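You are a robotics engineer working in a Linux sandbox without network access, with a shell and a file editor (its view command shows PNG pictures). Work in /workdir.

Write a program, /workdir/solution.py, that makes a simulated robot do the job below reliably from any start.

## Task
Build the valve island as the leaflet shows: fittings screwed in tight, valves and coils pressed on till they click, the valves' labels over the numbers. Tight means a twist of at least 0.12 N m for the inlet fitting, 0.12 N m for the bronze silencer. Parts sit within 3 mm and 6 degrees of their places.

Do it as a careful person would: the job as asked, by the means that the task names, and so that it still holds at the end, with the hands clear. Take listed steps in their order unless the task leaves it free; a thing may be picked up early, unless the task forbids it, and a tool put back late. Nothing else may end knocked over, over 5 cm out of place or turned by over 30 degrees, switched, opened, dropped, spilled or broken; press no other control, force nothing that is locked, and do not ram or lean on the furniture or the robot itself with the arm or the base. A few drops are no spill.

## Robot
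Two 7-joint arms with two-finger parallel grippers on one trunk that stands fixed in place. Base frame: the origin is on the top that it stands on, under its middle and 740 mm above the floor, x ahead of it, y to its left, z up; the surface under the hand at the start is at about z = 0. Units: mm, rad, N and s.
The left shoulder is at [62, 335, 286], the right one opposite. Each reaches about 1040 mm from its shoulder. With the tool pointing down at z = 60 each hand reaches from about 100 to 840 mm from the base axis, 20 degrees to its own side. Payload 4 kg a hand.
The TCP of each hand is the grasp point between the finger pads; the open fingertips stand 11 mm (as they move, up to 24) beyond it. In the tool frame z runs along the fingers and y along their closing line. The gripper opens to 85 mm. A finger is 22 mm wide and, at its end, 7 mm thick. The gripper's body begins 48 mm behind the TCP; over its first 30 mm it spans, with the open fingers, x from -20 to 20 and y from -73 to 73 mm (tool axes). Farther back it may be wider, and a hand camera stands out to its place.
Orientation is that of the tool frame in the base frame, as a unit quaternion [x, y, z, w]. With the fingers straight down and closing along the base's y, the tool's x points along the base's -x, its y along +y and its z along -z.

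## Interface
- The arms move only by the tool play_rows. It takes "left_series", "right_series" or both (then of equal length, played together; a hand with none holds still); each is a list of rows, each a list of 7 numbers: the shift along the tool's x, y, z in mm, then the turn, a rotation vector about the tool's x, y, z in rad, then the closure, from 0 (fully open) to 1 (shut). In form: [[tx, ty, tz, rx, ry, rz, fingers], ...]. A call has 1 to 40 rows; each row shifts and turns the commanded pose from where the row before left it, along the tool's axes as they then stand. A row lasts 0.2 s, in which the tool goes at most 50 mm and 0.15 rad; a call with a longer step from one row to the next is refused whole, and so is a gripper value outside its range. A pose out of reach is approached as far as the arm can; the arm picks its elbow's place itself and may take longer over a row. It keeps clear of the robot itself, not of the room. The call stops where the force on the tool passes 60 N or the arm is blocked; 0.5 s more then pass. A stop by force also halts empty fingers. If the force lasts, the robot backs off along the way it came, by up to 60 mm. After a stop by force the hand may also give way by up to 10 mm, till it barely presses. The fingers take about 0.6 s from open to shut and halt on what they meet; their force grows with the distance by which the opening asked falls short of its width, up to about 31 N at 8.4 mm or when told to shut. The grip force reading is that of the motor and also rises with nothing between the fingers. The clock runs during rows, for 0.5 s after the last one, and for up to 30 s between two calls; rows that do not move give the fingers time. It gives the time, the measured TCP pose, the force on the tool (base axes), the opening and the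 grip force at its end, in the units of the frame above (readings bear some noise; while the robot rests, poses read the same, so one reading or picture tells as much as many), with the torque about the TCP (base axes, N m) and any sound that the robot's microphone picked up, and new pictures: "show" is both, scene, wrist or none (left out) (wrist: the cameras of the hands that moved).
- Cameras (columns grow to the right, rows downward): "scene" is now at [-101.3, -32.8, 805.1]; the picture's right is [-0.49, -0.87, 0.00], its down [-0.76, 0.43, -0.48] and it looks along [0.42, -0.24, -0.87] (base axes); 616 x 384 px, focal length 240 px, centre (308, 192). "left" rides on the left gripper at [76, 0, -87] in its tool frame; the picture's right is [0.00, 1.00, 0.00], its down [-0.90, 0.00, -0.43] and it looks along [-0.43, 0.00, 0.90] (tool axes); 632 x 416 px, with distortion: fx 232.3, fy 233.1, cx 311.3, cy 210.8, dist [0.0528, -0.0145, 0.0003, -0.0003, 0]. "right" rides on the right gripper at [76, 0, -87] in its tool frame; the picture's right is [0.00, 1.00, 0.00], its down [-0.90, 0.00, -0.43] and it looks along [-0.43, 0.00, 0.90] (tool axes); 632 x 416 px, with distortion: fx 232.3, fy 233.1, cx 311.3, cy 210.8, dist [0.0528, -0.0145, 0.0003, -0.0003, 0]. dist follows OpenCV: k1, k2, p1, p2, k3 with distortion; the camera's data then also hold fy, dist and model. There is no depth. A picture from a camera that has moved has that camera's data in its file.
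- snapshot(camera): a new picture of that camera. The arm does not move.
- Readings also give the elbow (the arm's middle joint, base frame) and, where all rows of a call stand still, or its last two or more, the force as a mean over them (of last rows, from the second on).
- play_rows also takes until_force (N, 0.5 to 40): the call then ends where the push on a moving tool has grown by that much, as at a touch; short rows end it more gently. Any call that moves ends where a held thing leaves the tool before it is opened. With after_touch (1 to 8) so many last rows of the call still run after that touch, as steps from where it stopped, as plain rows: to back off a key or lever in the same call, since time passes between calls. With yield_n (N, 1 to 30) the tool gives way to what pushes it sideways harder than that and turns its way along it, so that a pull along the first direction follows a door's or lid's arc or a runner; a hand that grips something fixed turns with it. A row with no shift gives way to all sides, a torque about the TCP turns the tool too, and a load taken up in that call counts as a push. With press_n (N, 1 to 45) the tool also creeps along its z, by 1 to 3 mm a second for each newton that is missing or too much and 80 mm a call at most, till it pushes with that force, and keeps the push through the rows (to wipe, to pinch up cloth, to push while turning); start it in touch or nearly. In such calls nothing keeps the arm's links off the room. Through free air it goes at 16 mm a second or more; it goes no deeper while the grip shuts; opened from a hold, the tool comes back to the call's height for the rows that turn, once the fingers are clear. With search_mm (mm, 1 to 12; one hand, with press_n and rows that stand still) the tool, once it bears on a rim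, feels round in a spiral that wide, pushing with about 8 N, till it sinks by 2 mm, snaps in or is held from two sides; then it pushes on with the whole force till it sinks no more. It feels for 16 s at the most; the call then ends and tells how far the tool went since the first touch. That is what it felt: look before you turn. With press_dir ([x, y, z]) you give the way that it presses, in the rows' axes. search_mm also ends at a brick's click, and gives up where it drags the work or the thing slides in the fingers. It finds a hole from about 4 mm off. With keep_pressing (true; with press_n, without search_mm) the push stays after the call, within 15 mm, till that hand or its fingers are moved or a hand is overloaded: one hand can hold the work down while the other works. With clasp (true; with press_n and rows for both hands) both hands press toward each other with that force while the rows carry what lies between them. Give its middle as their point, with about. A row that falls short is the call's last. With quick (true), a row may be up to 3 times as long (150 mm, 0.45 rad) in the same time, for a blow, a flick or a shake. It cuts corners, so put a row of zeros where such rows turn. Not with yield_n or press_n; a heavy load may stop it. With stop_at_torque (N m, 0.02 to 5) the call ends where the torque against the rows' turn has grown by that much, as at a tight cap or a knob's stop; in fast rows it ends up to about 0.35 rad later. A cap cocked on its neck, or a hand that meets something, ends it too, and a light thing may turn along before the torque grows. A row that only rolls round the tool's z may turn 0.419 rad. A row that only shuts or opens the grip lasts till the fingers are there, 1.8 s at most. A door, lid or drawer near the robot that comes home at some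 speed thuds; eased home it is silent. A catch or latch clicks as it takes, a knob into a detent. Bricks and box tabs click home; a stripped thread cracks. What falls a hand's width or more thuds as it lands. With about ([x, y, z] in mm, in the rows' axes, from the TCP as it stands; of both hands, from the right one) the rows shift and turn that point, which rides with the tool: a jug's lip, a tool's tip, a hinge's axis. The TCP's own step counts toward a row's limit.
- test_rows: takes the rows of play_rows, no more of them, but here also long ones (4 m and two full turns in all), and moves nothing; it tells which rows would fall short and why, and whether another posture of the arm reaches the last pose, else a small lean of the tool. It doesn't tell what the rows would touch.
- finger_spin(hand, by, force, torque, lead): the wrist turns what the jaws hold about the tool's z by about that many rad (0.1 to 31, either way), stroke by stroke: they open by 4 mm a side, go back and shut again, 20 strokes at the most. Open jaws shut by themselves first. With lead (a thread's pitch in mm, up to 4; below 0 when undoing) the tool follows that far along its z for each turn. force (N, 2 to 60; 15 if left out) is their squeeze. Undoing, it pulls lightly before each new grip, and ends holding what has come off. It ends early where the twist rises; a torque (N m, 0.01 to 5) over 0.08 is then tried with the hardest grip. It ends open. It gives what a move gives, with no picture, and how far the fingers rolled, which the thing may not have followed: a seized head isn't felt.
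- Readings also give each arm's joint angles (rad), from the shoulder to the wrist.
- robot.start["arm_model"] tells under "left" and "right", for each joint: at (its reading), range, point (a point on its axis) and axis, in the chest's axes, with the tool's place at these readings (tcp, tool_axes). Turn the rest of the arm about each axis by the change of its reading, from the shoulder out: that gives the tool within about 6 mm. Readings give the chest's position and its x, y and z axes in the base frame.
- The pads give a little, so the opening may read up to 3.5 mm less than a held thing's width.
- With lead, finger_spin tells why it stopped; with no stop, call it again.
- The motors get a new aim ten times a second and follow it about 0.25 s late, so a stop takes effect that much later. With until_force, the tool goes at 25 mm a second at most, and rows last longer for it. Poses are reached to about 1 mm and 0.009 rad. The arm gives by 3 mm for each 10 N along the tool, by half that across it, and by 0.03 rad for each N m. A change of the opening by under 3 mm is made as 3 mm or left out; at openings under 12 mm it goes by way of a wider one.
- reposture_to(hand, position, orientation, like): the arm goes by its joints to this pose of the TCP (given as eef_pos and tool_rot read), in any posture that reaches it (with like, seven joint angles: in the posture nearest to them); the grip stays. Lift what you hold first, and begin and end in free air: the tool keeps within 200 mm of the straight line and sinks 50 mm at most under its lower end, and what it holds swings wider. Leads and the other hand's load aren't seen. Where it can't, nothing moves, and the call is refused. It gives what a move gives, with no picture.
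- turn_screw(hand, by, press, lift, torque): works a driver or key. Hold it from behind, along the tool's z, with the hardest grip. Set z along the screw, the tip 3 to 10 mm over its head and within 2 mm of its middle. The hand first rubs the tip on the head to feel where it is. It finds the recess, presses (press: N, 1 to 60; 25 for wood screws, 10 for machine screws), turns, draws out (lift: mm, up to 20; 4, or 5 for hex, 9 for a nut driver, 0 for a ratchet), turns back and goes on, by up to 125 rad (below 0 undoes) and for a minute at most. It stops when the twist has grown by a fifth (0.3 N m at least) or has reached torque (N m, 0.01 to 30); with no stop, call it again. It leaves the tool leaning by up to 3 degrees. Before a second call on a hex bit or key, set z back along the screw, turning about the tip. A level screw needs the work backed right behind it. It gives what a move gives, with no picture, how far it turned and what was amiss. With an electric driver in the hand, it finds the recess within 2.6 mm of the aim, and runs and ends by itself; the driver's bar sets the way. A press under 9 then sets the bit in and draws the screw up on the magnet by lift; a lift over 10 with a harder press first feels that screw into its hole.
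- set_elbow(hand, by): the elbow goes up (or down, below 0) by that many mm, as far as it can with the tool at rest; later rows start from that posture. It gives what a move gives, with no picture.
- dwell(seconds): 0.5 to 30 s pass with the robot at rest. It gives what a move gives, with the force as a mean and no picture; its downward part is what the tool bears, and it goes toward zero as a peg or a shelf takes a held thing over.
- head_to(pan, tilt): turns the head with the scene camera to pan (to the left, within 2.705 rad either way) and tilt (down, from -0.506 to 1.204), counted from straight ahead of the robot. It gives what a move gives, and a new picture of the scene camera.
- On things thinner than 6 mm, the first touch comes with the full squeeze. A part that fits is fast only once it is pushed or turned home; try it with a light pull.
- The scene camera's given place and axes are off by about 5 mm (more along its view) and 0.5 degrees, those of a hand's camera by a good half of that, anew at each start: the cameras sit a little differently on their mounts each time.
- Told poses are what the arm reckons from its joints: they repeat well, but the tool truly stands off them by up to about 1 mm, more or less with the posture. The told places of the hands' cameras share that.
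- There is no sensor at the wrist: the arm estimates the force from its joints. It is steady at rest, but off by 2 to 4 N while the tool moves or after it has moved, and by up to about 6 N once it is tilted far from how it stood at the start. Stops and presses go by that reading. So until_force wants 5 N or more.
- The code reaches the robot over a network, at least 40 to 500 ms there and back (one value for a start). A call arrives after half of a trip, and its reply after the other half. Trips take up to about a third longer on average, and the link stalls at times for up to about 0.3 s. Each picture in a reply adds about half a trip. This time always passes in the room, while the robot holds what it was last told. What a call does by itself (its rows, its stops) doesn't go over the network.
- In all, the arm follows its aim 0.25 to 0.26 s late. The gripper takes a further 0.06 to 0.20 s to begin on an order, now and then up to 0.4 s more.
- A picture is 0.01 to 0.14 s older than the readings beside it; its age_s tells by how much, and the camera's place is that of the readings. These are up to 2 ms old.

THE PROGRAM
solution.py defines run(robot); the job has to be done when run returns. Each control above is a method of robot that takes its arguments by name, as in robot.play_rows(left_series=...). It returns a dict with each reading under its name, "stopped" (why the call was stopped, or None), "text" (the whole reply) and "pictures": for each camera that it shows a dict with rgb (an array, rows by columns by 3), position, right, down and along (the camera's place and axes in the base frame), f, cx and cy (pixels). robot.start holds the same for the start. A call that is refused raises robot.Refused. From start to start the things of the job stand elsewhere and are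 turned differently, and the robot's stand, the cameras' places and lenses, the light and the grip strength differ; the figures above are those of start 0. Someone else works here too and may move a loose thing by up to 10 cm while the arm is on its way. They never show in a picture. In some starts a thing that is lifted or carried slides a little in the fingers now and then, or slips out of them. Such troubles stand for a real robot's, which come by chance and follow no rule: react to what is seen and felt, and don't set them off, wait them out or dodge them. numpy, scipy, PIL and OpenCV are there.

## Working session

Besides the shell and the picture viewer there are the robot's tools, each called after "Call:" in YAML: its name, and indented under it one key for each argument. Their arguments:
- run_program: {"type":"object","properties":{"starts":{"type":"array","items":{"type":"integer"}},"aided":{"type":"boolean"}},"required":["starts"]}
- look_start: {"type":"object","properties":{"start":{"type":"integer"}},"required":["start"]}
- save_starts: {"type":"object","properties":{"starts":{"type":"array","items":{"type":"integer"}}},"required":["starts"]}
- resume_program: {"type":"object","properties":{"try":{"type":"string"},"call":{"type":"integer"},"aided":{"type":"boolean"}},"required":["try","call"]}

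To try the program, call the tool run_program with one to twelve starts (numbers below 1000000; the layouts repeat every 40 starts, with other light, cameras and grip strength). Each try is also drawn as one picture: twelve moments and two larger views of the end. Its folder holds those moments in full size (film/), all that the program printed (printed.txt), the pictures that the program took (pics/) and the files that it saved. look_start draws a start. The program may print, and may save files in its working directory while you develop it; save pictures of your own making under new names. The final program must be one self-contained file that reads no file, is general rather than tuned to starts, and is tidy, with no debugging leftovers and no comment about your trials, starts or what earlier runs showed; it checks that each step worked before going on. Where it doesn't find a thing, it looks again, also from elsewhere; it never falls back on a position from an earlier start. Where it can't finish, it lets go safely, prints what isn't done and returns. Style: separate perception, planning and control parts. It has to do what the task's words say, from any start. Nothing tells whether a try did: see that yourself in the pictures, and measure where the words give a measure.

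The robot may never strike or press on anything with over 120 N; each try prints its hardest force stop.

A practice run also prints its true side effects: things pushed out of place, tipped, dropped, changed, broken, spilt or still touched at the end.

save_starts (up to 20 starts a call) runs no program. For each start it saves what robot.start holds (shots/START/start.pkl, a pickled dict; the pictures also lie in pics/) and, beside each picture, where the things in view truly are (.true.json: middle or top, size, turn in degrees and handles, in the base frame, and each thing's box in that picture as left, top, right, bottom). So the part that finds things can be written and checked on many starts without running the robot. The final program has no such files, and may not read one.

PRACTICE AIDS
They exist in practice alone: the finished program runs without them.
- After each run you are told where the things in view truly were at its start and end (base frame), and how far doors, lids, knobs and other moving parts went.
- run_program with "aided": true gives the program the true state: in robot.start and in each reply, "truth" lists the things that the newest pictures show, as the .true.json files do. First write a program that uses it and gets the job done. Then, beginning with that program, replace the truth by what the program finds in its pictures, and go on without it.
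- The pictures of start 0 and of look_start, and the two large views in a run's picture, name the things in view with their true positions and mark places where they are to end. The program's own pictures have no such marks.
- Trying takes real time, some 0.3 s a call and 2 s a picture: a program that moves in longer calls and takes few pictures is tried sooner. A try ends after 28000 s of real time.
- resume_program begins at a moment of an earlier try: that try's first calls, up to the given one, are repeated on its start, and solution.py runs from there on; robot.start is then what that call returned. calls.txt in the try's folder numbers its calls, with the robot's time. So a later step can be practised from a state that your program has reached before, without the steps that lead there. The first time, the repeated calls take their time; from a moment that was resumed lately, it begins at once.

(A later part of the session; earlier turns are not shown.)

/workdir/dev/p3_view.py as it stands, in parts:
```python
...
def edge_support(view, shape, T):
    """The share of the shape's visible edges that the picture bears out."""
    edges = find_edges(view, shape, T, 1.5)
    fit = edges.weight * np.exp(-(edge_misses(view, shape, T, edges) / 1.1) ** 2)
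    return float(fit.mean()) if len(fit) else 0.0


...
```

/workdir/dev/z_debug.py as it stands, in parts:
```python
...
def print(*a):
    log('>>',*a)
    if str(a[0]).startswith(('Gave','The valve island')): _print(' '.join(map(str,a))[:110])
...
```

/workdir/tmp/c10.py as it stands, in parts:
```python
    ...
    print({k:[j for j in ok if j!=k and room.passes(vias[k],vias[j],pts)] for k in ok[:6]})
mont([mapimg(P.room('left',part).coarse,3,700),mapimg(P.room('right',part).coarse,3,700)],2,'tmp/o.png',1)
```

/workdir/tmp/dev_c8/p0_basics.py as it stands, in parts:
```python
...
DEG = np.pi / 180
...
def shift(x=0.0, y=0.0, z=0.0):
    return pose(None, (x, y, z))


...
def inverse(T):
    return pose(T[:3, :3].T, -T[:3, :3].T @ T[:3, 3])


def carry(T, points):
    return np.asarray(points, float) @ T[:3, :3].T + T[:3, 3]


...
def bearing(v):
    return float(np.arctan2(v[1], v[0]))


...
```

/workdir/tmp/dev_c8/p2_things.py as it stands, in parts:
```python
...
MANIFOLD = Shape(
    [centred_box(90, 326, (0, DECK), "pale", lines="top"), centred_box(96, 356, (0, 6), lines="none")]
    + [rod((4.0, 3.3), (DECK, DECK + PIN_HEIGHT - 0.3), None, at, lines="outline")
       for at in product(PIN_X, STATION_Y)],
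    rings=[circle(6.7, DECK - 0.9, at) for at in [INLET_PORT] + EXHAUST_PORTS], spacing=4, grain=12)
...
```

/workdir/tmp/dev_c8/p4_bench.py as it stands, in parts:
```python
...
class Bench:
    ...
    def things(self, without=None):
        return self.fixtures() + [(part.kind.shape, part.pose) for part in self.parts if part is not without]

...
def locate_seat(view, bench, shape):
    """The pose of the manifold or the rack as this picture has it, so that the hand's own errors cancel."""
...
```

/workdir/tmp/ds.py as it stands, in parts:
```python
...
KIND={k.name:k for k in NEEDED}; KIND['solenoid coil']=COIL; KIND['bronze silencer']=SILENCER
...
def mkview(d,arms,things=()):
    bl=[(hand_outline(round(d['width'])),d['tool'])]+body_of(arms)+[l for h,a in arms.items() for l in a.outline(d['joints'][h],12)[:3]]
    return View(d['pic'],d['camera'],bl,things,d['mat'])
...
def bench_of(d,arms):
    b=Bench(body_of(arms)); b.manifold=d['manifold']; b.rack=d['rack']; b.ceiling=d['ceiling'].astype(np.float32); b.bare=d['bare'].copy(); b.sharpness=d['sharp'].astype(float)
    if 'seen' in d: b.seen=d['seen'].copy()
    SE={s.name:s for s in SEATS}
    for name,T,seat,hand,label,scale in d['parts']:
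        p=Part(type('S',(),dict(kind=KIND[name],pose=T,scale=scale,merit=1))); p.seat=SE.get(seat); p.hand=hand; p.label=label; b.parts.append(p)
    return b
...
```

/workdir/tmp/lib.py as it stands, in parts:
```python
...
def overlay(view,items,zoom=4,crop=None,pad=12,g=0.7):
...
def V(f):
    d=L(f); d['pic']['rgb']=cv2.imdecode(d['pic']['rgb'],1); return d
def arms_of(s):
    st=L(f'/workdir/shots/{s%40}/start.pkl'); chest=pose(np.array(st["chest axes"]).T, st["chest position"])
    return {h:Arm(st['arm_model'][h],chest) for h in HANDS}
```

```bash
cd /workdir && cat dev/z_debug.py; cat tmp/ds.py; cat tmp/lib.py; cat tmp/sub.py
```

```text
# ---- development only ----
import pickle, time, os
np.set_printoptions(precision=1,suppress=True,linewidth=200)
_START=int(os.getcwd().split('start')[-1]) if 'start' in os.getcwd() else 0
_LOG=open('log.txt','w',buffering=1); _N=[0]; _JOB=[None]; _print=print
def log(*a): _print(*a,file=_LOG)
def print(*a):
    log('>>',*a)
    if str(a[0]).startswith(('Gave','The valve island')): _print(' '.join(map(str,a))[:110])
def _pp(T): return '%s z%s x%.0f'%(T[:3,3],np.round(T[:3,2],2).tolist(),bearing(T[:3,0])/DEG)
_call=Rig.call
def call(self,control,**k):
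    h=k.get('hand') or k.get('camera') or ('left' if 'left_series' in k else 'right')
    try: r=_call(self,control,**k)
    except Refusal as e:
        log('  REFUSED',h,str(e)[:200],self.state[h+'_eef_pos'],self.joints(h).round(2).tolist(),np.round(k.get('position',0)).tolist(),np.round(k.get('like',0),2).tolist()); raise
    _N[0]+=1
    ex={a:b for a,b in r.items() if not a.startswith(('right joints','left joints','left_','right_','chest','head','time','text','stopped','pictures','truth','hardest','stops so'))}
    opt={a:b for a,b in k.items() if a in('until_force','press_n','search_mm','torque')}
    if control not in('snapshot','head_to') and h in HANDS: log(' ',_N[0],'%.0f'%r['time'],control[:4],h[0],np.array(r[h+'_eef_pos']),'w',r[h+'_width'],'F',r[h+'_contact_force'],*([opt] if opt else []),*([r['stopped'][:130]] if r['stopped'] else []),*([ex] if ex else []),*([r[h+'_joint angles'][6]] if control=='finger_spin' else []))
    return r
Rig.call=call
def _dump(b): return dict(manifold=b.manifold,rack=b.rack,ceiling=b.ceiling.astype(np.uint16),bare=b.bare,seen=b.seen,sharp=b.sharpness.astype(np.float16),
        parts=[(p.kind.name,p.pose,p.seat and p.seat.name,p.hand,p.label,p.scale) for p in b.parts],merits=[p.merit for p in b.parts],grasp=b.held() and tuple(b.held().grasp))
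_hv=Scout.hand_view
def hand_view(self,hand):
    v,tool=_hv(self,hand); st=self.rig.state; pic=dict(st['pictures'][hand]); pic['rgb']=cv2.imencode('.png',np.ascontiguousarray(pic['rgb'][...,:3]))[1]
    pickle.dump(dict(pic=pic,hand=hand,tool=tool,camera=v.camera,mat=v.known_mat,width=self.rig.width(hand),joints={h:self.rig.joints(h) for h in HANDS},truth=st.get('truth'),**_dump(self.bench)),open('v%04d.pkl'%_N[0],'wb'))
    log(' ',_N[0],'view',hand[0],v.eye,'cpu %.0f'%time.process_time())
    return v,tool
Scout.hand_view=hand_view
def _wrap(cls,name,before=None,after=None):
    f=getattr(cls,name)
    def g(*a,**k):
        if before: before(*a,**k)
        r=f(*a,**k)
        if after: after(r,*a,**k)
        return r
    setattr(cls,name,g)
_wrap(Fitter,'take',lambda j,p,t: log('TAKE',p.kind.name,_pp(p.pose),t.hand,'tool',_pp(grasp_frame(p.kind,p.pose)@t.grasp.tool),'w',t.grasp.width,t.grasp.gap,'->','seat' if t.seat else rest_of(t.place),t.place[:3,3],'label %.1f'%p.label,'cpu %.0f'%time.process_time()))
_wrap(Fitter,'put',lambda j,p,pl,s: log('PUT',p.kind.name,_pp(pl),'tool',_pp(pl@p.grasp.tool),s and s.name))
_wrap(Bench,'discover',after=lambda r,b,v,d: (r or d) and log('    found',[(p.kind.name,rest_of(p.pose)[0],p.middle[:2].round().tolist(),round(float(p.merit),2)) for p in r],'doubted',[(p.kind.name,p.middle[:2].round().tolist()) for p in d]))
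_wrap(Bench,'forget',lambda b,p: log('    forget',p.kind.name,p.middle))
_wrap(Fitter,'exact_place',after=lambda r,j,v,t: log('    place off',r[:3,3]-t.place[:3,3]))
_wrap(Scout,'survey',after=lambda r,s: (pickle.dump(_dump(s.bench),open('bench.pkl','wb')),log('SURVEY missing',[k.name for k in s.bench.missing()],'rack',s.bench.rack is not None,'t',s.rig.state['time'])))
_lih=locate_in_hand
def locate_in_hand(view,kind,tool,grasp):
    T=_lih(view,kind,tool,grasp); held=inverse(grasp.tool); H=inverse(tool)@T; m=kind.shape.middle; v=copy(view); v.robot,v.things=[(finger_outline(grasp.width),tool)],[]; s=Sighting(v,kind,T)
    log('    in hand',carry(H,m)-carry(held,m),'tip %.0f'%(np.arcsin(np.cross(held[:3,2],H[:3,2])[1])/DEG),'paint %.2f edge %.2f share %.2f'%(s.paint,s.edge,s.share)); return T
_wrap(Bench,'discover_fallen',after=lambda r,b,v,k,c: log('    FALLEN',k.name,c,[(_pp(p.pose),round(float(p.merit),2)) for p in b.loose(k) if p.middle[2]>16+10*(k.family=='valve')]))
_wrap(Planner,'gets_hemmed_in',after=lambda r,P,p: r and log('    HEMMED',p.kind.name,p.middle))
_wrap(Scout,'search_near',lambda s,k: log('SEARCH',k.name))
if _START//1000==6:
    _rng=np.random.default_rng(_START); _dropped=set(); _put=Fitter.put
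    def put(self,part,place,seat):
        if seat and seat.name not in _dropped and (part.kind is not COIL or _rng.random()<0.7):
            _dropped.add(seat.name); h=part.hand; d=_rng.normal(size=3)*(15,15,0)+(0,0,_rng.uniform(0,30))
            self.rig.glide(h,shift(*d)@self.rig.aims[h]); log('FORCED DROP',seat.name,d); self.rig.grip(h,45); self.rig.stay(h,8); self.rig.grip(h,0); self.check_hold(part)
        return _put(self,part,place,seat)
    Fitter.put=put
_wrap(Job,'__init__',after=lambda r,j,robot: _JOB.__setitem__(0,j))
_run=run
def run(robot):
    try: _run(robot)
    finally: log('END cpu %.0f'%time.process_time())
if _START//1000==1: SEATS[:]=[SEATS[k] for k in (3,4,9,10,11)]
if _START//1000==2: SEATS[:]=[SEATS[k] for k in (1,)]
if _START//1000==3 or _START//500==13: SEATS[:]=SEATS[3:]
if _START//1000==4: SEATS[:]=[]
if _START//500==12: SEATS[:]=SEATS[:7]
if _START//1000==6:
    _fill=Job.fill; ATTEMPTS=9
    def fill(self,seat):
        if seat.kind is COIL and not any(p.seat and p.kind.stems and abs(p.seat.place[1,3]-seat.place[1,3])<1 for p in self.bench.parts): return
        try: _fill(self,seat)
        except Stuck as e: print('Gave up',seat.name,e)
    Job.fill=fill
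    def search(self,kind):
        self.search_near(kind)
        if not self.bench.loose(kind): raise Stuck('not found')
    Scout.search=search


_si=Fitter.screw_in; _sc=Rig.screw
def _tw(rig,h,tag):
    r=rig.call('play_rows',**{h+'_series':[[0]*6+[rig.closures[h]]]*2},show='both'); c=rig.tool(h)[:3,3]
    log('TWIST',tag,r[h+'_moment'][2],r[h+'_grip_force'],'roll %.3f'%bearing(rig.tool(h)[:3,0]),[(t['name'][:6],t['yaw']) for t in r.get('truth',[]) if np.hypot(*(t['centre']-c)[:2])<8],r.get('heard'))
def screw_in(self,part,seat):
    ok=_si(self,part,seat); _tw(self.rig,part.hand,'after'); return ok
def screw(self,h,*a):
    r=_sc(self,h,*a); _tw(self,h,'before'); return r
Fitter.screw_in=screw_in; Rig.screw=screw
import sys,time; sys.path.insert(0,'/workdir/tmp')
from lib import *
KIND={k.name:k for k in NEEDED}; KIND['solenoid coil']=COIL; KIND['bronze silencer']=SILENCER
def body_of(arms): return [(MAST,np.eye(4))]+[(COLUMN,shift(*a.foot)) for a in arms.values()]
def mkview(d,arms,things=()):
    bl=[(hand_outline(round(d['width'])),d['tool'])]+body_of(arms)+[l for h,a in arms.items() for l in a.outline(d['joints'][h],12)[:3]]
    return View(d['pic'],d['camera'],bl,things,d['mat'])
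def build(run):
    s=int(run.split('start')[1]); arms=arms_of(s); fs=sorted(glob.glob(run+'/v*.pkl')); ds=[V(f) for f in fs]
    M=ds[-1]['manifold']; vs=[mkview(d,arms,[(MANIFOLD,M)]) for d in ds]
    things={}
    for k,d in enumerate(ds):
        for t in d['truth']:
            if t['name'] in KIND: things.setdefault((t['name'],tuple(t['centre'])),[t,[]])[1].append(k)
    out=[]
    for (name,c),(t,ks) in things.items():
        kind=KIND[name]; c=np.array(c); 
        moved=NEEDED[kind]==1 and sum(n==name for n,_ in things)>1
        cand=[k for k in (ks if moved else range(len(ds))) if vs[k].shows(c[None])[0] and vs[k].frames(c,25)]
        cand=sorted(cand,key=lambda k: vs[k].scale(c))[:3]
        if not cand: continue
        best=(0,None)
        for resting in kind.rests:
            if kind is COIL and resting is not kind.rests[0]: continue
            if kind.family=='valve' and (rest_of(resting)=='upright')!=(c[2]>15): continue
            if kind.family=='fitting' and rest_of(resting)!='lying': continue
            for yaw in ([0] if kind is COIL else np.arange(36)*10*DEG):
              for roll in ([0,20,40] if kind.family=='fitting' else [0]):
                T=turn(Z,yaw)@resting@turn(Z,roll*DEG); T=shift(*((c-carry(T,kind.shape.middle))*(1,1,0)))@T
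                sc=sum(edge_support(vs[k],kind.shape,T) for k in cand[:1])
                T=refine([(vs[k],kind.shape,np.eye(4)) for k in cand[:2]],lambda v: shift(*(c+(*v[:2],0)))@turn(Z,v[2])@shift(*-c)@T,(1.5,1.5,0.1),(4,2.5,1.5))
                sc=np.mean([edge_support(vs[k],kind.shape,T) for k in cand])
                if sc>best[0]: best=(sc,T)
        out.append(dict(name=kind.name,c=c,T=best[1],sup=best[0],views=ks if moved else None,yaw=t['yaw']))
    return dict(run=run,s=s,fs=fs,M=M,things=out)
if __name__=='__main__':
    from multiprocessing import Pool
    cv2.setNumThreads(1)
    R=Pool(2).map(build,sorted(glob.glob('runs/017*')))
    pickle.dump(R,open('tmp/ds.pkl','wb'))
    for r in R: print(r['s'],len(r['things']),' '.join('%s:%.2f/%.1f'%(t['name'][:2],t['sup'],np.linalg.norm((carry(t['T'],KIND[t['name']].shape.middle)-t['c'])[:2])) for t in r['things']))
def bench_of(d,arms):
    b=Bench(body_of(arms)); b.manifold=d['manifold']; b.rack=d['rack']; b.ceiling=d['ceiling'].astype(np.float32); b.bare=d['bare'].copy(); b.sharpness=d['sharp'].astype(float)
    if 'seen' in d: b.seen=d['seen'].copy()
    SE={s.name:s for s in SEATS}
    for name,T,seat,hand,label,scale in d['parts']:
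        p=Part(type('S',(),dict(kind=KIND[name],pose=T,scale=scale,merit=1))); p.seat=SE.get(seat); p.hand=hand; p.label=label; b.parts.append(p)
    return b
def mapimg(H,z=3,top=300):
    im=cv2.applyColorMap(np.uint8(255*np.sqrt(np.clip(H/top,0,1)))[::-1,::-1],cv2.COLORMAP_TURBO); return cv2.resize(im,(220*z,140*z),interpolation=cv2.INTER_NEAREST)
def dump_bench(b):
    return dict(manifold=b.manifold,rack=b.rack,ceiling=b.ceiling.astype(np.uint16),bare=b.bare,seen=b.seen,sharp=b.sharpness.astype(np.float16),parts=[(p.kind.name,p.pose,p.seat and p.seat.name,p.hand,p.label,p.scale) for p in b.parts])
import glob,os
for _f in sorted(glob.glob('/workdir/dev/p[0-9]*.py')):
    exec(compile(open(_f).read(),_f,'exec'))
import pickle
from mont import mont
def L(f): return pickle.load(open(f,'rb'))
def gam(i,g=0.6): return (255*(np.clip(i,0,255)/255.)**g).astype(np.uint8)
def toolpose(last,h): return pose(Rotation.from_quat(last[h+'_tool_rot']).as_matrix(),last[h+'_eef_pos'])
def overlay(view,items,zoom=4,crop=None,pad=12,g=0.7):
    pts=[]
    for shape,T in items:
        i=shape.edges_seen(carry(inverse(T),view.eye)); P=carry(T,shape.edge[i]); P=P[view.shows(P,skip=shape)]; pts.append(view.project(P))
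    allp=np.vstack(pts) if pts else np.zeros((0,2))
    if crop is None:
        if len(allp)==0: crop=(0,0,*view.size)
        else:
            a=np.maximum(allp.min(0)-pad,0).astype(int); b=np.minimum(allp.max(0)+pad,view.size).astype(int); crop=(*a,*b)
    im=gam(view.rgb[crop[1]:crop[3],crop[0]:crop[2],::-1],g)
    if zoom>20: zoom=zoom/max(im.shape[:2])
    im=cv2.resize(im,None,fx=zoom,fy=zoom,interpolation=cv2.INTER_CUBIC)
    for p in allp:
        q=np.round((p-crop[:2]+0.5)*zoom-0.5).astype(int)
        if 0<=q[0]<im.shape[1] and 0<=q[1]<im.shape[0]: im[q[1]:q[1]+1+(zoom>1.9),q[0]:q[0]+1+(zoom>1.9)]=(255,0,255)
    return im
np.set_printoptions(precision=2,suppress=True,linewidth=170)
def ortho(view,T,xs,ys,z,res):
    # picture: up = +x, right = -y of frame T
    a=np.arange(xs[1],xs[0],-res); b=np.arange(ys[1],ys[0],-res)
    A,B=np.meshgrid(a,b,indexing='ij'); P=carry(T,np.dstack([A,B,np.full(A.shape,z)]))
    m=view.project(P).astype(np.float32)
    return cv2.remap(view.rgb,m,None,cv2.INTER_LINEAR)[...,::-1].astype(np.uint8).copy()
def truth(s):
    import json
    th={}
    for c in ['scene','left','right']:
        for t in json.load(open(f'/workdir/shots/{s}/pics/000_{c}.true.json'))['things']: th[(t['name'],tuple(t['centre']))]=t
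    return list(th.values())
def V(f):
    d=L(f); d['pic']['rgb']=cv2.imdecode(d['pic']['rgb'],1); return d
def arms_of(s):
    st=L(f'/workdir/shots/{s%40}/start.pkl'); chest=pose(np.array(st["chest axes"]).T, st["chest position"])
    return {h:Arm(st['arm_model'][h],chest) for h in HANDS}
def sub(p,a,b):
    import glob
    p=glob.glob('/workdir/dev/%s*.py'%p)[0]
    s=open(p).read(); assert s.count(a)==1,(p,s.count(a),a); open(p,'w').write(s.replace(a,b))
```

```bash
cd /workdir && ls runs/032_start125 | head -20; grep -n -E "TAKE|PUT|>>|in hand|SEARCH|FALLEN|HEMMED|found|forget" runs/032_start125/log.txt | sed -n 1,140p | cut -c1-230
```

```text
bench.pkl
calls.txt
film
film.png
log.txt
pics
printed.txt
solution.py
v0013.pkl
v0015.pkl
v0017.pkl
v0019.pkl
v0021.pkl
v0024.pkl
v0032.pkl
v0039.pkl
v0048.pkl
v0058.pkl
v0065.pkl
v0081.pkl
12:    found [('coil', 'u', [150.0, -131.0], 0.79), ('red valve', 'l', [379.0, 299.0], 0.63), ('coil', 'u', [455.0, -24.0], 0.58), ('yellow valve', 'l', [449.0, 54.0], 0.42), ('silencer', 'l', [334.0, 24.0], 0.34)] doubted []
15:    found [('coil', 'u', [182.0, -212.0], 0.77), ('coil', 'u', [148.0, -289.0], 0.73), ('coil', 'u', [310.0, -118.0], 0.65), ('coil', 'u', [344.0, -175.0], 0.65), ('coil', 'u', [310.0, -264.0], 0.64), ('coil', 'u', [610.0, -208
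18:    found [('white valve', 'l', [108.0, 106.0], 0.67), ('green valve', 'l', [217.0, 322.0], 0.57)] doubted []
21:    found [('orange valve', 'l', [496.0, 354.0], 0.69)] doubted []
24:    found [('blue valve', 'l', [214.0, 482.0], 0.6)] doubted []
28:    found [('coil', 'u', [182.0, -374.0], 0.55)] doubted []
30:TAKE inlet fitting [ 254.7 -183.5   11.5] z[-0.28, -0.96, 0.0] x-16 left tool [ 246.6 -212.1   29.1] z[0.12, 0.41, -0.91] x-106 w 23 16 -> upright [ 433.5 -217.9    4. ] label inf cpu 22
45:    in hand [-0.2  0.  -0.6] tip -0 paint 0.64 edge 0.46 share 1.00
47:PUT inlet fitting [ 431.3 -218.1    4. ] z[0.0, 0.0, 1.0] x180 tool [ 414.5 -218.    33.9] z[0.91, -0.0, -0.42] x-0 None
57:TAKE inlet fitting [ 431.  -216.8    4. ] z[0.0, 0.0, 1.0] x-177 right tool [ 431.  -216.8   39.2] z[0.0, 0.0, -1.0] x0 w 23 16 -> seat [268.3 214.5  22. ] label inf cpu 27
74:    in hand [-0.3 -0.1 -1. ] tip 0 paint 0.76 edge 0.56 share 1.00
76:PUT inlet fitting [269.5 214.7  22. ] z[0.0, 0.0, 1.0] x-1 tool [269.9 214.6  56.1] z[-0.0, 0.0, -1.0] x-1 inlet fitting
95:>> The inlet fitting is fitted.
96:TAKE silencer [317.6   5.6  13.9] z[0.68, 0.72, -0.12] x136 right tool [348.3  37.8  29.4] z[-0.37, -0.38, -0.85] x46 w 17 7 -> upright [ 433.6 -162.9    4. ] label inf cpu 34
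108:    in hand [-0.2 -0.1 -0.6] tip -0 paint 0.84 edge 0.34 share 0.94
110:PUT silencer [ 430.6 -160.9    4. ] z[0.0, 0.0, 1.0] x120 tool [ 420.5 -143.5   46.6] z[0.45, -0.79, -0.42] x-60 None
113:>> Setback: the right hand fell short: stopped in row 3 (right hand): the held thing left the tool; the commanded pose is now the measured one
114:    forget silencer [ 430.2 -160.5   60.1]
118:    found [('silencer', 'u', [432.0, -162.0], 0.25)] doubted []
119:SEARCH silencer
120:TAKE silencer [ 431.5 -161.9    4. ] z[0.0, 0.0, 1.0] x177 right tool [ 431.5 -161.9   39.2] z[0.0, 0.0, -1.0] x-90 w 23 16 -> seat [291.7 -71.7  22. ] label inf cpu 39
133:    in hand [0.  0.3 0.1] tip 0 paint 0.77 edge 0.34 share 1.00
135:PUT silencer [290.9 -71.3  22. ] z[0.0, 0.0, 1.0] x30 tool [291.  -71.   57.8] z[-0.0, 0.0, -1.0] x-60 silencer 1
153:>> The silencer 1 is fitted.
154:TAKE silencer [ 502.7 -186.8   13.9] z[0.99, -0.07, -0.12] x86 right tool [ 526.1 -193.9   29.3] z[-0.1, 0.27, -0.96] x-96 w 44 16 -> lying [155.  -74.9  13.9] label inf cpu 45
166:    in hand [-0.2  1.1 -0.6] tip 0 paint 0.95 edge 0.56 share 1.00
168:PUT silencer [155.  -74.9  13.9] z[0.0, 0.99, -0.12] x90 tool [160.5 -50.   28.7] z[-0.26, -0.12, -0.96] x-2 None
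176:TAKE silencer [149.8 -74.   13.9] z[0.03, 0.99, -0.12] x2 right tool [151.  -39.7  27. ] z[-0.02, -0.67, -0.74] x88 w 23 16 -> upright [ 433.6 -162.9    4. ] label inf cpu 48
188:    in hand [-0.   0.2 -0.2] tip 0 paint 0.68 edge 0.54 share 1.00
190:PUT silencer [ 434.1 -163.9    4. ] z[0.0, 0.0, 1.0] x-60 tool [ 442.2 -178.3   36.2] z[-0.41, 0.71, -0.57] x120 None
199:TAKE silencer [ 433.1 -164.9    4. ] z[0.0, 0.0, 1.0] x-6 right tool [ 433.1 -164.9   39.2] z[0.0, 0.0, -1.0] x150 w 23 16 -> seat [241.7 -71.4  22. ] label inf cpu 52
211:    in hand [-0.   0.2 -0.1] tip -0 paint 0.67 edge 0.33 share 0.98
213:PUT silencer [241.3 -71.   22. ] z[0.0, 0.0, 1.0] x60 tool [241.4 -71.1  56.9] z[-0.0, -0.0, -1.0] x-150 silencer 2
231:>> The silencer 2 is fitted.
232:TAKE red valve [356.  309.1  10. ] z[0.87, -0.5, 0.0] x-120 right tool [362.7 294.7  29.4] z[0.21, 0.37, -0.91] x60 w 26 16 -> lying [300.3 403.5  10. ] label 1.0 cpu 56
245:    in hand [-0.1 -0.1 -0.3] tip 0 paint 0.95 edge 0.73 share 0.87
247:PUT red valve [300.3 403.5  10. ] z[0.87, -0.5, 0.0] x-120 tool [307.1 389.   29. ] z[0.21, 0.37, -0.91] x60 None
254:TAKE red valve [300.5 403.8  10. ] z[0.87, -0.5, 0.0] x-120 left tool [354.9 402.6  28.8] z[-0.37, 0.21, -0.91] x-30 w 9 16 -> upright [  45. -175.    0.] label 1.0 cpu 64
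270:    in hand [-0.3  0.3 -0. ] tip 0 paint 0.71 edge 0.40 share 0.54
272:PUT red valve [  45. -175.    0.] z[0.0, 0.0, 1.0] x90 tool [  63.4 -201.3   48.3] z[-0.91, -0.0, -0.42] x180 None
279:TAKE red valve [  45.5 -174.2    0. ] z[0.0, 0.0, 1.0] x90 left tool [  45.6 -168.3   38.3] z[-0.0, -0.26, -0.97] x90 w 20 16 -> seat [268.1 166.5  30. ] label 1.0 cpu 69
292:    in hand [ 0.4 -0.   0.7] tip -0 paint 0.85 edge 0.63 share 1.00
294:PUT red valve [267.6 165.5  30. ] z[0.0, 0.0, 1.0] x-1 tool [273.2 165.4  69.3] z[-0.26, 0.0, -0.97] x-1 red valve at station 1
314:>> Setback: the red valve did not click
318:    in hand [-0.6  0.1 -0.8] tip -0 paint 0.85 edge 0.61 share 1.00
320:PUT red valve [267.8 165.6  30. ] z[0.0, 0.0, 1.0] x-1 tool [273.7 165.7  68.3] z[-0.26, 0.0, -0.97] x-1 red valve at station 1
340:>> Setback: the red valve did not click
344:    in hand [-0.4 -0.  -1. ] tip -0 paint 0.80 edge 0.58 share 1.00
346:PUT red valve [375. 325.   0.] z[0.0, 0.0, 1.0] x0 tool [381.  325.1  37.3] z[-0.26, 0.0, -0.97] x-0 None
355:TAKE red valve [376.4 324.8   0. ] z[0.0, 0.0, 1.0] x-0 left tool [382.4 324.7  38.3] z[-0.26, 0.0, -0.97] x180 w 20 16 -> seat [268.1 166.5  30. ] label 2.5 cpu 76
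365:    in hand [-1.2 -0.   0.4] tip -0 paint 0.92 edge 0.60 share 1.00
367:PUT red valve [264.9 165.5  30. ] z[0.0, 0.0, 1.0] x-0 tool [269.6 165.5  69. ] z[-0.26, 0.0, -0.97] x180 red valve at station 1
377:>> The red valve at station 1 is fitted.
378:TAKE white valve [ 90.8 121.6  10. ] z[0.66, -0.75, 0.0] x-139 left tool [106.5  63.9  24. ] z[-0.54, 0.62, -0.57] x131 w 9 16 -> upright [375. 325.   0.] label 4.1 cpu 79
391:    in hand [-2.2 -0.   1.9] tip -5 paint 0.78 edge 0.61 share 0.96
393:PUT white valve [375. 325.   0.] z[0.0, 0.0, 1.0] x0 tool [401. 311.  56.] z[-0.0, 0.5, -0.86] x-90 None
400:TAKE white valve [374.4 324.6   0. ] z[0.0, 0.0, 1.0] x-2 left tool [380.3 324.4  38.3] z[-0.26, 0.01, -0.97] x-2 w 20 16 -> seat [267.8 128.5  30. ] label 2.8 cpu 85
411:    in hand [-0.9  0.   0.4] tip -0 paint 0.86 edge 0.62 share 1.00
413:PUT white valve [266.5 127.3  30. ] z[0.0, 0.0, 1.0] x-1 tool [273.1 127.2  68.2] z[-0.26, 0.0, -0.97] x-1 white valve at station 2
433:>> Setback: the white valve did not click
437:    in hand [-0.7  0.1 -0.7] tip -2 paint 0.85 edge 0.68 share 1.00
439:PUT white valve [266.6 127.3  30. ] z[0.0, 0.0, 1.0] x-1 tool [273.1 127.4  67.6] z[-0.22, 0.0, -0.97] x-1 white valve at station 2
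459:>> Setback: the white valve did not click
464:    in hand [ 0.1  0.1 -0.8] tip -0 paint 0.77 edge 0.52 share 1.00
466:PUT white valve [375. 325.   0.] z[0.0, 0.0, 1.0] x0 tool [381.2 325.2  36.8] z[-0.22, -0.0, -0.97] x0 None
474:TAKE white valve [376.8 325.    0. ] z[0.0, 0.0, 1.0] x-0 left tool [382.7 325.   38.3] z[-0.26, 0.0, -0.97] x180 w 20 16 -> seat [267.8 128.5  30. ] label 1.7 cpu 91
485:    in hand [-0.6  0.1  0.5] tip 0 paint 0.87 edge 0.46 share 1.00
487:PUT white valve [265.3 127.4  30. ] z[0.0, 0.0, 1.0] x-0 tool [270.4 127.2  68.8] z[-0.26, 0.0, -0.97] x180 white valve at station 2
498:>> The white valve at station 2 is fitted.
499:TAKE blue valve [211.1 457.1  10. ] z[0.11, 0.99, 0.0] x-6 left tool [191.  510.2  28.4] z[-0.06, -0.57, -0.82] x-96 w 9 16 -> upright [315. 395.   0.] label 1.5 cpu 95
511:    in hand [-0.6 -0.5  1. ] tip 0 paint 0.79 edge 0.61 share 0.97
513:PUT blue valve [315. 395.   0.] z[0.0, 0.0, 1.0] x30 tool [301.6 365.2  50.5] z[-0.41, 0.71, -0.57] x-60 None
521:TAKE blue valve [315. 396.   0.] z[0.0, 0.0, 1.0] x29 left tool [320.1 399.   38.3] z[-0.23, -0.13, -0.97] x29 w 20 16 -> seat [267.6  90.5  30. ] label 1.5 cpu 100
533:    in hand [-1.7  0.1  0.4] tip -0 paint 0.84 edge 0.61 share 1.00
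535:PUT blue valve [266.3  89.6  30. ] z[0.0, 0.0, 1.0] x-1 tool [273.6  89.6  68.1] z[-0.26, 0.0, -0.97] x-1 blue valve at station 3
555:>> Setback: the blue valve did not click
559:    in hand [-0.2  0.1  0.5] tip -0 paint 0.86 edge 0.61 share 1.00
561:PUT blue valve [266.5  89.6  30. ] z[0.0, 0.0, 1.0] x-1 tool [274.   89.7  68.5] z[-0.26, 0.0, -0.97] x-1 blue valve at station 3
581:>> Setback: the blue valve did not click
586:    in hand [-0.1 -0.1 -0.8] tip -0 paint 0.83 edge 0.53 share 1.00
588:PUT blue valve [375. 325.   0.] z[0.0, 0.0, 1.0] x30 tool [381.4 328.8  37.7] z[-0.22, -0.13, -0.97] x30 None
597:TAKE blue valve [376.1 325.6   0. ] z[0.0, 0.0, 1.0] x30 left tool [376.1 325.6  39.3] z[0.0, 0.0, -1.0] x30 w 20 16 -> seat [267.6  90.5  30. ] label 2.5 cpu 107
608:    in hand [-0.3  0.   0.3] tip 0 paint 0.81 edge 0.58 share 1.00
610:PUT blue valve [268.2  89.8  30. ] z[0.0, 0.0, 1.0] x-0 tool [268.5  89.8  69.8] z[-0.0, 0.0, -1.0] x-0 blue valve at station 3
630:>> Setback: the blue valve did not click
634:    in hand [ 0.2  0.2 -1.5] tip -0 paint 0.80 edge 0.56 share 1.00
636:PUT blue valve [268.4  89.7  30. ] z[0.0, 0.0, 1.0] x-0 tool [268.4  89.9  68.4] z[0.0, -0.0, -1.0] x-0 blue valve at station 3
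656:>> Setback: the blue valve did not click
660:    in hand [-0.1 -0.  -0.3] tip -0 paint 0.86 edge 0.55 share 1.00
662:PUT blue valve [  45. -175.    0.] z[0.0, 0.0, 1.0] x-30 tool [  45.2 -174.9   38.1] z[0.0, -0.0, -1.0] x-30 None
669:TAKE blue valve [  45.9 -175.1    0. ] z[0.0, 0.0, 1.0] x-30 left tool [  45.9 -175.1   39.3] z[0.0, 0.0, -1.0] x150 w 20 16 -> seat [267.6  90.5  30. ] label 1.5 cpu 114
678:>> Setback: the left hand fell short: stopped in row 4 (left hand): the held thing left the tool; the commanded pose is now the measured one
679:    forget blue valve [  47.2 -176.    80.7]
682:    found [('blue valve', 'l', [28.0, -206.0], 0.65)] doubted []
683:SEARCH blue valve
684:TAKE blue valve [  41.9 -188.    10. ] z[-0.62, -0.78, 0.0] x-38 right tool [ -15.  -218.    22.5] z[0.56, 0.71, -0.42] x52 w 9 7 -> upright [115. 135.   0.] label 0.0 cpu 121
700:>> Setback: the right hand fell short: out of reach
704:>> Setback: the right hand fell short: out of reach
708:>> Setback: the right hand fell short: out of reach
712:>> Setback: the right hand fell short: out of reach
716:>> Setback: the right hand fell short: out of reach
720:>> Setback: the right hand fell short: out of reach
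724:>> Setback: the right hand fell short: out of reach
728:>> Setback: the right hand fell short: out of reach
732:>> Setback: the right hand fell short: out of reach
736:>> Setback: the right hand fell short: out of reach
740:>> Setback: the right hand fell short: out of reach
744:>> Setback: the right hand fell short: out of reach
748:>> Setback: the right hand fell short: out of reach
752:>> Setback: the right hand fell short: out of reach
756:>> Setback: the right hand fell short: out of reach
760:>> Setback: the right hand fell short: out of reach
762:>> Gave up: too many setbacks with the blue valve at station 3
772:>> Not done: blue valve at station 3, yellow valve at station 4, green valve at station 5, orange valve at station 6, rear coil at station 1, front coil at station 1, rear coil at station 2, rear coil at station 3, front coil 
```

```bash
cd /workdir && sed -n 279,377p runs/032_start125/log.txt | cut -c1-200
```

```text
TAKE red valve [  45.5 -174.2    0. ] z[0.0, 0.0, 1.0] x90 left tool [  45.6 -168.3   38.3] z[-0.0, -0.26, -0.97] x90 w 20 16 -> seat [268.1 166.5  30. ] label 1.0 cpu 69
  235 823 play l [ 122.  -201.3   73.9] w 36.0 F [1.0, 0.7, -2.7]
  236 824 play l [ 122.1 -201.   114.2] w 36.0 F [0.4, 0.7, -2.2]
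  237 828 repo l [  46.  -151.1  341.3] w 36.0 F [0.0, -0.6, -1.8]
  238 830 play l [  45.  -151.1  100.4] w 36.0 F [0.5, 0.7, -1.6]
  239 view l [ 45.2 -54.9 167.4] cpu 69
  240 832 play l [  44.5 -157.2   84.4] w 36.0 F [-0.7, -0.2, -0.4]
  241 836 play l [  45.2 -169.9   37.4] w 36.0 F [0.8, 0.0, -1.5] {'until_force': 7}
  242 836 play l [  45.1 -169.8   38.5] w 20.2 F [0.6, -0.2, -1.6]
  243 838 play l [  45.2 -169.7  103.2] w 20.2 F [1.3, -0.1, -3.4]
  244 839 play l [  44.9 -169.7  193.5] w 20.2 F [0.7, 1.0, -2.1]
  245 849 repo l [274.1 166.1 133.1] w 20.2 F [-0.2, 0.5, -2.2]
  246 view l [370.5 165.9 199.7] cpu 71
    in hand [ 0.4 -0.   0.7] tip -0 paint 0.85 edge 0.63 share 1.00
    place off [-0.5 -1.   0. ]
PUT red valve [267.6 165.5  30. ] z[0.0, 0.0, 1.0] x-1 tool [273.2 165.4  69.3] z[-0.26, 0.0, -0.97] x-1 red valve at station 1
  247 851 play l [273.3 165.9 122.2] w 20.2 F [-0.2, -0.2, -1.6]
  248 852 play l [273.2 165.5  89. ] w 20.2 F [0.6, 0.3, -2.5]
  249 854 play l [273.3 165.3  75.1] w 20.2 F [0.9, 0.5, -0.5] {'until_force': 7} stopped in row 6 (left hand): the force on the tool changed by as much as was asked; the commanded pose now lies on th
  250 855 play l [273.2 165.4  75.1] w 20.2 F [0.8, 0.1, -0.9] {'until_force': 7} stopped in row 2 (left hand): the force on the tool changed by as much as was asked; the commanded pose now lies on th
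  251 856 play l [273.4 165.3  75.1] w 20.2 F [-1.4, 1.7, 24.0] {'press_n': 27}
  252 859 play l [273.5 165.9  75.4] w 20.2 F [-4.1, -6.8, 26.2] {'press_n': 27}
  253 862 play l [273.5 165.   75.3] w 20.2 F [-1.9, 7.9, 27.8] {'press_n': 27}
  254 866 play l [274.8 168.5  75.5] w 20.2 F [-2.5, -8.6, 25.2] {'press_n': 27}
  255 872 play l [274.7 160.1  75.2] w 20.2 F [0.1, 7.3, 26.2] {'press_n': 27}
  256 875 play l [277.1 162.4  75.1] w 20.2 F [-7.2, -5.3, 25.6] {'press_n': 27}
  257 880 play l [276.3 162.4  75.2] w 20.2 F [8.8, -3.6, 24.8] {'press_n': 27}
  258 882 play l [276.3 162.3  75. ] w 20.2 F [0.0, -3.7, 32.2] {'press_n': 34}
  259 884 play l [276.5 163.2  75.1] w 20.2 F [-1.7, -12.8, 31.6] {'press_n': 34}
  260 888 play l [276.3 162.5  74.9] w 20.2 F [0.7, 3.1, 33.7] {'press_n': 34}
  261 892 play l [276.7 169.2  74.5] w 20.2 F [-0.5, -6.0, 34.3] {'press_n': 34}
  262 897 play l [275.7 162.6  74.3] w 20.2 F [1.7, 12.4, 34.7] {'press_n': 34}
  263 901 play l [276.5 163.6  74.2] w 20.2 F [-7.4, -5.4, 31.8] {'press_n': 34}
  264 905 play l [275.7 163.8  74.1] w 20.2 F [9.0, -1.6, 31.7] {'press_n': 34}
  265 908 play l [271.1 166.6  73.2] w 20.2 F [-3.3, -2.5, 1.3] {'press_n': 3}
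>> Setback: the red valve did not click
  266 909 play l [273.1 166.9 129.2] w 20.2 F [0.1, 0.6, -3.4]
  267 910 repo l [273.7 166.8 134.1] w 20.2 F [0.4, 0.0, -4.2]
  268 view l [370.  166.8 200.9] cpu 72
    in hand [-0.6  0.1 -0.8] tip -0 paint 0.85 edge 0.61 share 1.00
    place off [-0.3 -0.8  0. ]
PUT red valve [267.8 165.6  30. ] z[0.0, 0.0, 1.0] x-1 tool [273.7 165.7  68.3] z[-0.26, 0.0, -0.97] x-1 red valve at station 1
  269 912 play l [273.4 165.6 121.1] w 20.2 F [0.9, -0.1, -2.4]
  270 913 play l [273.4 165.6  88.7] w 20.2 F [1.6, -0.4, -2.1]
  271 915 play l [273.7 165.6  74. ] w 20.2 F [1.2, -0.5, -1.0] {'until_force': 7} stopped in row 6 (left hand): the force on the tool changed by as much as was asked; the commanded pose now lies on t
  272 916 play l [273.7 165.6  74. ] w 20.2 F [1.3, -0.6, -1.0] {'until_force': 7} stopped in row 2 (left hand): the force on the tool changed by as much as was asked; the commanded pose now lies on t
  273 918 play l [273.6 165.7  74. ] w 20.2 F [-1.9, 1.4, 26.3] {'press_n': 27}
  274 920 play l [273.6 166.3  74. ] w 20.2 F [-3.8, -7.3, 25.2] {'press_n': 27}
  275 923 play l [274.1 165.2  73.9] w 20.2 F [-1.5, 7.1, 26.5] {'press_n': 27}
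  276 928 play l [275.1 168.5  73.9] w 20.2 F [-2.8, -8.9, 27.9] {'press_n': 27}
  277 933 play l [274.8 161.2  73.8] w 20.2 F [0.9, 10.7, 26.6] {'press_n': 27}
  278 937 play l [280.1 164.8  73.6] w 20.2 F [-1.2, -1.1, 24.6] {'press_n': 27}
  279 941 play l [277.4 164.6  73.8] w 20.2 F [11.6, 2.7, 27.7] {'press_n': 27}
  280 944 play l [277.5 164.5  73.7] w 20.2 F [3.2, 1.7, 32.4] {'press_n': 34}
  281 946 play l [277.6 165.2  73.6] w 20.2 F [1.4, -7.6, 31.8] {'press_n': 34}
  282 949 play l [277.7 164.3  73.5] w 20.2 F [3.4, 7.1, 33.5] {'press_n': 34}
  283 953 play l [276.9 170.3  73.3] w 20.2 F [1.7, -3.2, 34.9] {'press_n': 34}
  284 958 play l [276.2 158.8  72.6] w 20.2 F [0.7, 4.2, 33.5] {'press_n': 34}
  285 962 play l [279.7 163.5  72.4] w 20.2 F [-3.2, -6.0, 30.5] {'press_n': 34}
  286 966 play l [278.9 163.5  72.1] w 20.2 F [12.8, -1.4, 32.9] {'press_n': 34}
  287 969 play l [272.6 166.3  72. ] w 20.2 F [-1.0, -2.7, 1.3] {'press_n': 3}
>> Setback: the red valve did not click
  288 970 play l [273.5 166.9 128.5] w 20.2 F [0.3, 0.4, -2.8]
  289 972 repo l [381.4 324.9 103.1] w 20.2 F [-0.3, -0.3, -3.2]
  290 view l [477.8 325.2 169.7] cpu 74
    in hand [-0.4 -0.  -1. ] tip -0 paint 0.80 edge 0.58 share 1.00
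    place off [0. 0. 0.]
PUT red valve [375. 325.   0.] z[0.0, 0.0, 1.0] x0 tool [381.  325.1  37.3] z[-0.26, 0.0, -0.97] x-0 None
  291 974 play l [381.3 324.9  89.9] w 20.2 F [0.0, 1.4, -1.9]
  292 976 play l [380.6 325.1  50.8] w 20.2 F [1.3, -0.4, -2.1]
  293 978 play l [381. 325.  36.] w 20.2 F [0.3, -0.8, -1.1] {'until_force': 7} stopped in row 5 (left hand): the force on the tool changed by as much as was asked; the commanded pose now lies on the 
  294 978 play l [381. 325.  36.] w 20.2 F [0.3, -0.9, -1.4] {'until_force': 7}
  295 980 play l [380.8 325.1  35.9] w 20.2 F [0.0, -0.6, -1.3] {'until_force': 7} stopped in row 3 (left hand): the force on the tool changed by as much as was asked; the commanded pose now lies on t
  296 981 play l [380.9 325.1  35.8] w 27.4 F [0.7, -0.8, -1.5]
  297 982 play l [398.2 325.3  99.3] w 27.4 F [0.7, 0.1, -2.4]
  298 view l [494.8 325.8 165.7] cpu 75
TAKE red valve [376.4 324.8   0. ] z[0.0, 0.0, 1.0] x-0 left tool [382.4 324.7  38.3] z[-0.26, 0.0, -0.97] x180 w 20 16 -> seat [268.1 166.5  30. ] label 2.5 cpu 76
  300 984 play l [398.1 325.3  99. ] w 36.0 F [0.6, 0.3, -2.2]
  301 993 repo l [399.2 325.  100.8] w 36.0 F [0.2, -0.4, -1.6]
  302 view l [348.9 323.9 206.7] cpu 76
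  303 995 play l [395.5 324.8  85. ] w 36.0 F [0.4, -0.6, -1.4]
  304 998 play l [383.3 324.6  38.3] w 36.0 F [-0.3, -0.7, -0.7] {'until_force': 7}
  305 999 play l [383.2 324.7  38.3] w 20.2 F [-0.3, -0.6, -0.5]
  306 1000 play l [383.4 325.3 103.9] w 20.2 F [1.6, -0.7, -3.7]
  307 1002 repo l [273.9 166.3 133.5] w 20.2 F [0.5, 1.2, -2.3]
  308 view l [223.6 166.2 239.3] cpu 77
    in hand [-1.2 -0.   0.4] tip -0 paint 0.92 edge 0.60 share 1.00
    place off [-3.1 -1.   0. ]
PUT red valve [264.9 165.5  30. ] z[0.0, 0.0, 1.0] x-0 tool [269.6 165.5  69. ] z[-0.26, 0.0, -0.97] x180 red valve at station 1
  309 1005 play l [269.4 165.3 122.3] w 20.2 F [1.7, -0.1, -2.0]
  310 1006 play l [269.4 165.2  89.2] w 20.2 F [0.6, 0.3, -3.0]
  311 1008 play l [270.2 165.3  74.3] w 20.2 F [1.3, 0.2, -1.7] {'until_force': 7} stopped in row 6 (left hand): the force on the tool changed by as much as was asked; the commanded pose now lies on t
  312 1009 play l [270.2 165.1  73.2] w 20.2 F [1.2, 0.4, -3.7] {'until_force': 7} stopped in row 2 (left hand): the force on the tool changed by as much as was asked; the commanded pose now lies on t
  313 1011 play l [270.6 165.1  68.4] w 20.2 F [0.7, 3.9, 25.2] {'press_n': 27} {'heard': 'snap'}
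  314 1012 play l [270.6 165.2  68.4] w 20.2 F [3.3, 2.3, 1.1] {'press_n': 3}
  315 1014 play l [270.6 165.2  68.3] w 27.4 F [1.1, 1.6, -1.9]
  316 1015 play l [286.5 165.  130.1] w 27.4 F [-0.1, 0.0, -2.5]
  317 view l [236.  164.4 235.9] cpu 78
>> The red valve at station 1 is fitted.
```

```bash
cd /workdir && grep -c "did not click" runs/02[5-9]*/log.txt runs/03*/log.txt | grep -v ":0"; cat runs/032_start125/printed.txt | tail -40 | cut -c1-400
```

```text
runs/027_start6503/log.txt:1
runs/028_start75/log.txt:1
runs/032_start125/log.txt:8
Gave up: too many setbacks with the blue valve at station 3
```

```bash
cd /workdir && cat > tmp/k1.py <<'EOF'
import sys; sys.path.insert(0,'tmp')
from ds import *
run=sys.argv[1]
for n in sys.argv[2:]:
    d=V(f'{run}/v{int(n):04d}.pkl')
    print(n,d['hand'],'tool',d['tool'][:3,3],'cam place',(inverse(d['tool'])@d['camera'])[:3,3],'M',d['manifold'][:3,3],bearing(d['manifold'][:3,0])/DEG)
    if d['truth']:
        for t in d['truth']:
            if 'valve' in t['name'] or 'manifold' in t['name']: print('    ',t['name'],t['centre'],t['yaw'],t.get('tilt'))
    for p in d['parts']:
        if 'valve' in p[0] and (p[3] or p[2]): print('   B',p[0],carry(p[1],KIND[p[0]].shape.middle),bearing(p[1][:3,0])/DEG)
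EOF
export OMP_NUM_THREADS=1; python3 tmp/k1.py runs/032_start125 239 246 268 290 298 302 308 317; ls runs/032_start125/film; cat runs/032_start125/printed.txt | head
```

```text
239 left tool [  45.  -151.1  100.4] cam place [ 75.85  -0.61 -89.33] M [267.51  71.46   0.  ] -0.32717006253856773
     red valve [45.0, -175.0, 24.0] 0.0 0
     white valve [107.0, 104.0, 10.0] -131.0 90
     blue valve [214.0, 478.0, 10.0] 38.0 90
     yellow valve [445.0, 52.0, 10.0] -132.0 90
     green valve [215.0, 319.0, 10.0] -99.0 90
     orange valve [496.0, 352.0, 10.0] -39.0 90
246 left tool [274.1 166.1 133.1] cam place [ 75.85  -0.61 -89.33] M [267.51  71.46   0.  ] -0.32717006253856773
     red valve [270.0, 166.0, 118.0] -90.0 0
     white valve [107.0, 104.0, 10.0] -131.0 90
     blue valve [214.0, 478.0, 10.0] 38.0 90
     yellow valve [445.0, 52.0, 10.0] -132.0 90
     green valve [215.0, 319.0, 10.0] -99.0 90
     orange valve [496.0, 352.0, 10.0] -39.0 90
     valve island leaflet [621.0, 77.0, 133.0] -91.0 0
   B red valve [268.31 166.16 117.61] -0.4695491107104944
268 left tool [273.7 166.8 134.1] cam place [ 75.85  -0.61 -89.33] M [267.51  71.46   0.  ] -0.32717006253856773
     red valve [270.0, 167.0, 121.0] -91.0 1
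     white valve [107.0, 104.0, 10.0] -131.0 90
     blue valve [214.0, 478.0, 10.0] 38.0 90
     yellow valve [445.0, 52.0, 10.0] -132.0 90
     green valve [215.0, 319.0, 10.0] -99.0 90
     orange valve [496.0, 352.0, 10.0] -39.0 90
     valve island leaflet [621.0, 77.0, 133.0] -91.0 0
   B red valve [268.15 166.83 117.84] -0.4541887179993501
290 left tool [381.4 324.9 103.1] cam place [ 75.85  -0.61 -89.33] M [267.51  71.46   0.  ] -0.32717006253856773
     red valve [377.0, 325.0, 91.0] -90.0 1
     white valve [107.0, 104.0, 10.0] -131.0 90
     blue valve [214.0, 478.0, 10.0] 38.0 90
     yellow valve [445.0, 52.0, 10.0] -132.0 90
     green valve [215.0, 319.0, 10.0] -99.0 90
     orange valve [496.0, 352.0, 10.0] -39.0 90
   B red valve [375.48 324.77  87.81] -0.1136633198448856
298 left tool [398.2 325.3  99.3] cam place [ 75.85  -0.61 -89.33] M [267.51  71.46   0.  ] -0.32717006253856773
     red valve [378.0, 325.0, 24.0] -90.0 0
     white valve [107.0, 104.0, 10.0] -131.0 90
     blue valve [214.0, 478.0, 10.0] 38.0 90
     yellow valve [445.0, 52.0, 10.0] -132.0 90
     green valve [215.0, 319.0, 10.0] -99.0 90
     orange valve [496.0, 352.0, 10.0] -39.0 90
302 left tool [399.2 325.  100.8] cam place [ 75.85  -0.61 -89.33] M [267.51  71.46   0.  ] -0.32717006253856773
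     red valve [378.0, 325.0, 24.0] -90.0 0
     white valve [107.0, 104.0, 10.0] -131.0 90
     blue valve [214.0, 478.0, 10.0] 38.0 90
     yellow valve [445.0, 52.0, 10.0] -132.0 90
     green valve [215.0, 319.0, 10.0] -99.0 90
     orange valve [496.0, 352.0, 10.0] -39.0 90
308 left tool [273.9 166.3 133.5] cam place [ 75.85  -0.61 -89.33] M [267.51  71.46   0.  ] -0.32717006253856773
     red valve [268.0, 166.0, 119.0] -90.0 0
     white valve [107.0, 104.0, 10.0] -131.0 90
     blue valve [214.0, 478.0, 10.0] 38.0 90
     yellow valve [445.0, 52.0, 10.0] -132.0 90
     green valve [215.0, 319.0, 10.0] -99.0 90
     orange valve [496.0, 352.0, 10.0] -39.0 90
   B red valve [268.16 166.33 118.19] -0.4541881914454913
317 left tool [286.5 165.  130.1] cam place [ 75.85  -0.61 -89.33] M [267.51  71.46   0.  ] -0.32717006253856773
     red valve [265.0, 165.0, 54.0] -90.0 0
     white valve [107.0, 104.0, 10.0] -131.0 90
     blue valve [214.0, 478.0, 10.0] 38.0 90
     yellow valve [445.0, 52.0, 10.0] -132.0 90
     green valve [215.0, 319.0, 10.0] -99.0 90
     orange valve [496.0, 352.0, 10.0] -39.0 90
   B red valve [268.05 166.46  53.  ] -0.32717006253856773
00_0s.png
01_47s.png
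02_114s.png
03_189s.png
04_369s.png
05_558s.png
06_768s.png
07_912s.png
08_1051s.png
09_1238s.png
10_1507s.png
11_1724s.png
Gave up: too many setbacks with the blue valve at station 3
```

```bash
cd /workdir && cat > tmp/k2.py <<'EOF'
import sys; sys.path.insert(0,'tmp')
from ds import *
run=sys.argv[1]; arms=arms_of(int(run.split('start')[1]))
ims=[]
for n in sys.argv[2:]:
    d=V(f'{run}/v{int(n):04d}.pkl'); b=bench_of(d,arms); v=mkview(d,arms,b.things())
    T=locate_seat(v,b,MANIFOLD); print(n,T[:3,3],bearing(T[:3,0])/DEG,d['pic']['f'],d['pic']['fy'],d['pic']['cx'],d['pic']['cy'],d['pic']['dist'])
    for dx in (-4,-3,-2,-1,0,1): print('  ',dx,'%.3f'%edge_support(v,MANIFOLD,shift(dx)@T),end='')
    print()
    ims.append(overlay(v,[(MANIFOLD,T)]+[(p.kind.shape,p.pose) for p in b.parts if p.hand],zoom=2.4,crop=(0,100,632,330)))
cv2.imwrite('tmp/o.png',np.vstack(ims))
EOF
export OMP_NUM_THREADS=1; python3 tmp/k2.py runs/032_start125 246 308
```

```text
246 [266.34  70.49   0.  ] -0.7616808565157385 232.3 233.1 311.3 210.8 [ 0.05 -0.01  0.   -0.    0.  ]
   -4 0.313   -3 0.441   -2 0.477   -1 0.435   0 0.340   1 0.238
308 [264.89  70.49   0.  ] -0.02112605516674368 232.3 233.1 311.3 210.8 [ 0.05 -0.01  0.   -0.    0.  ]
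   -4 0.167   -3 0.211   -2 0.270   -1 0.534   0 0.802   1 0.527
```

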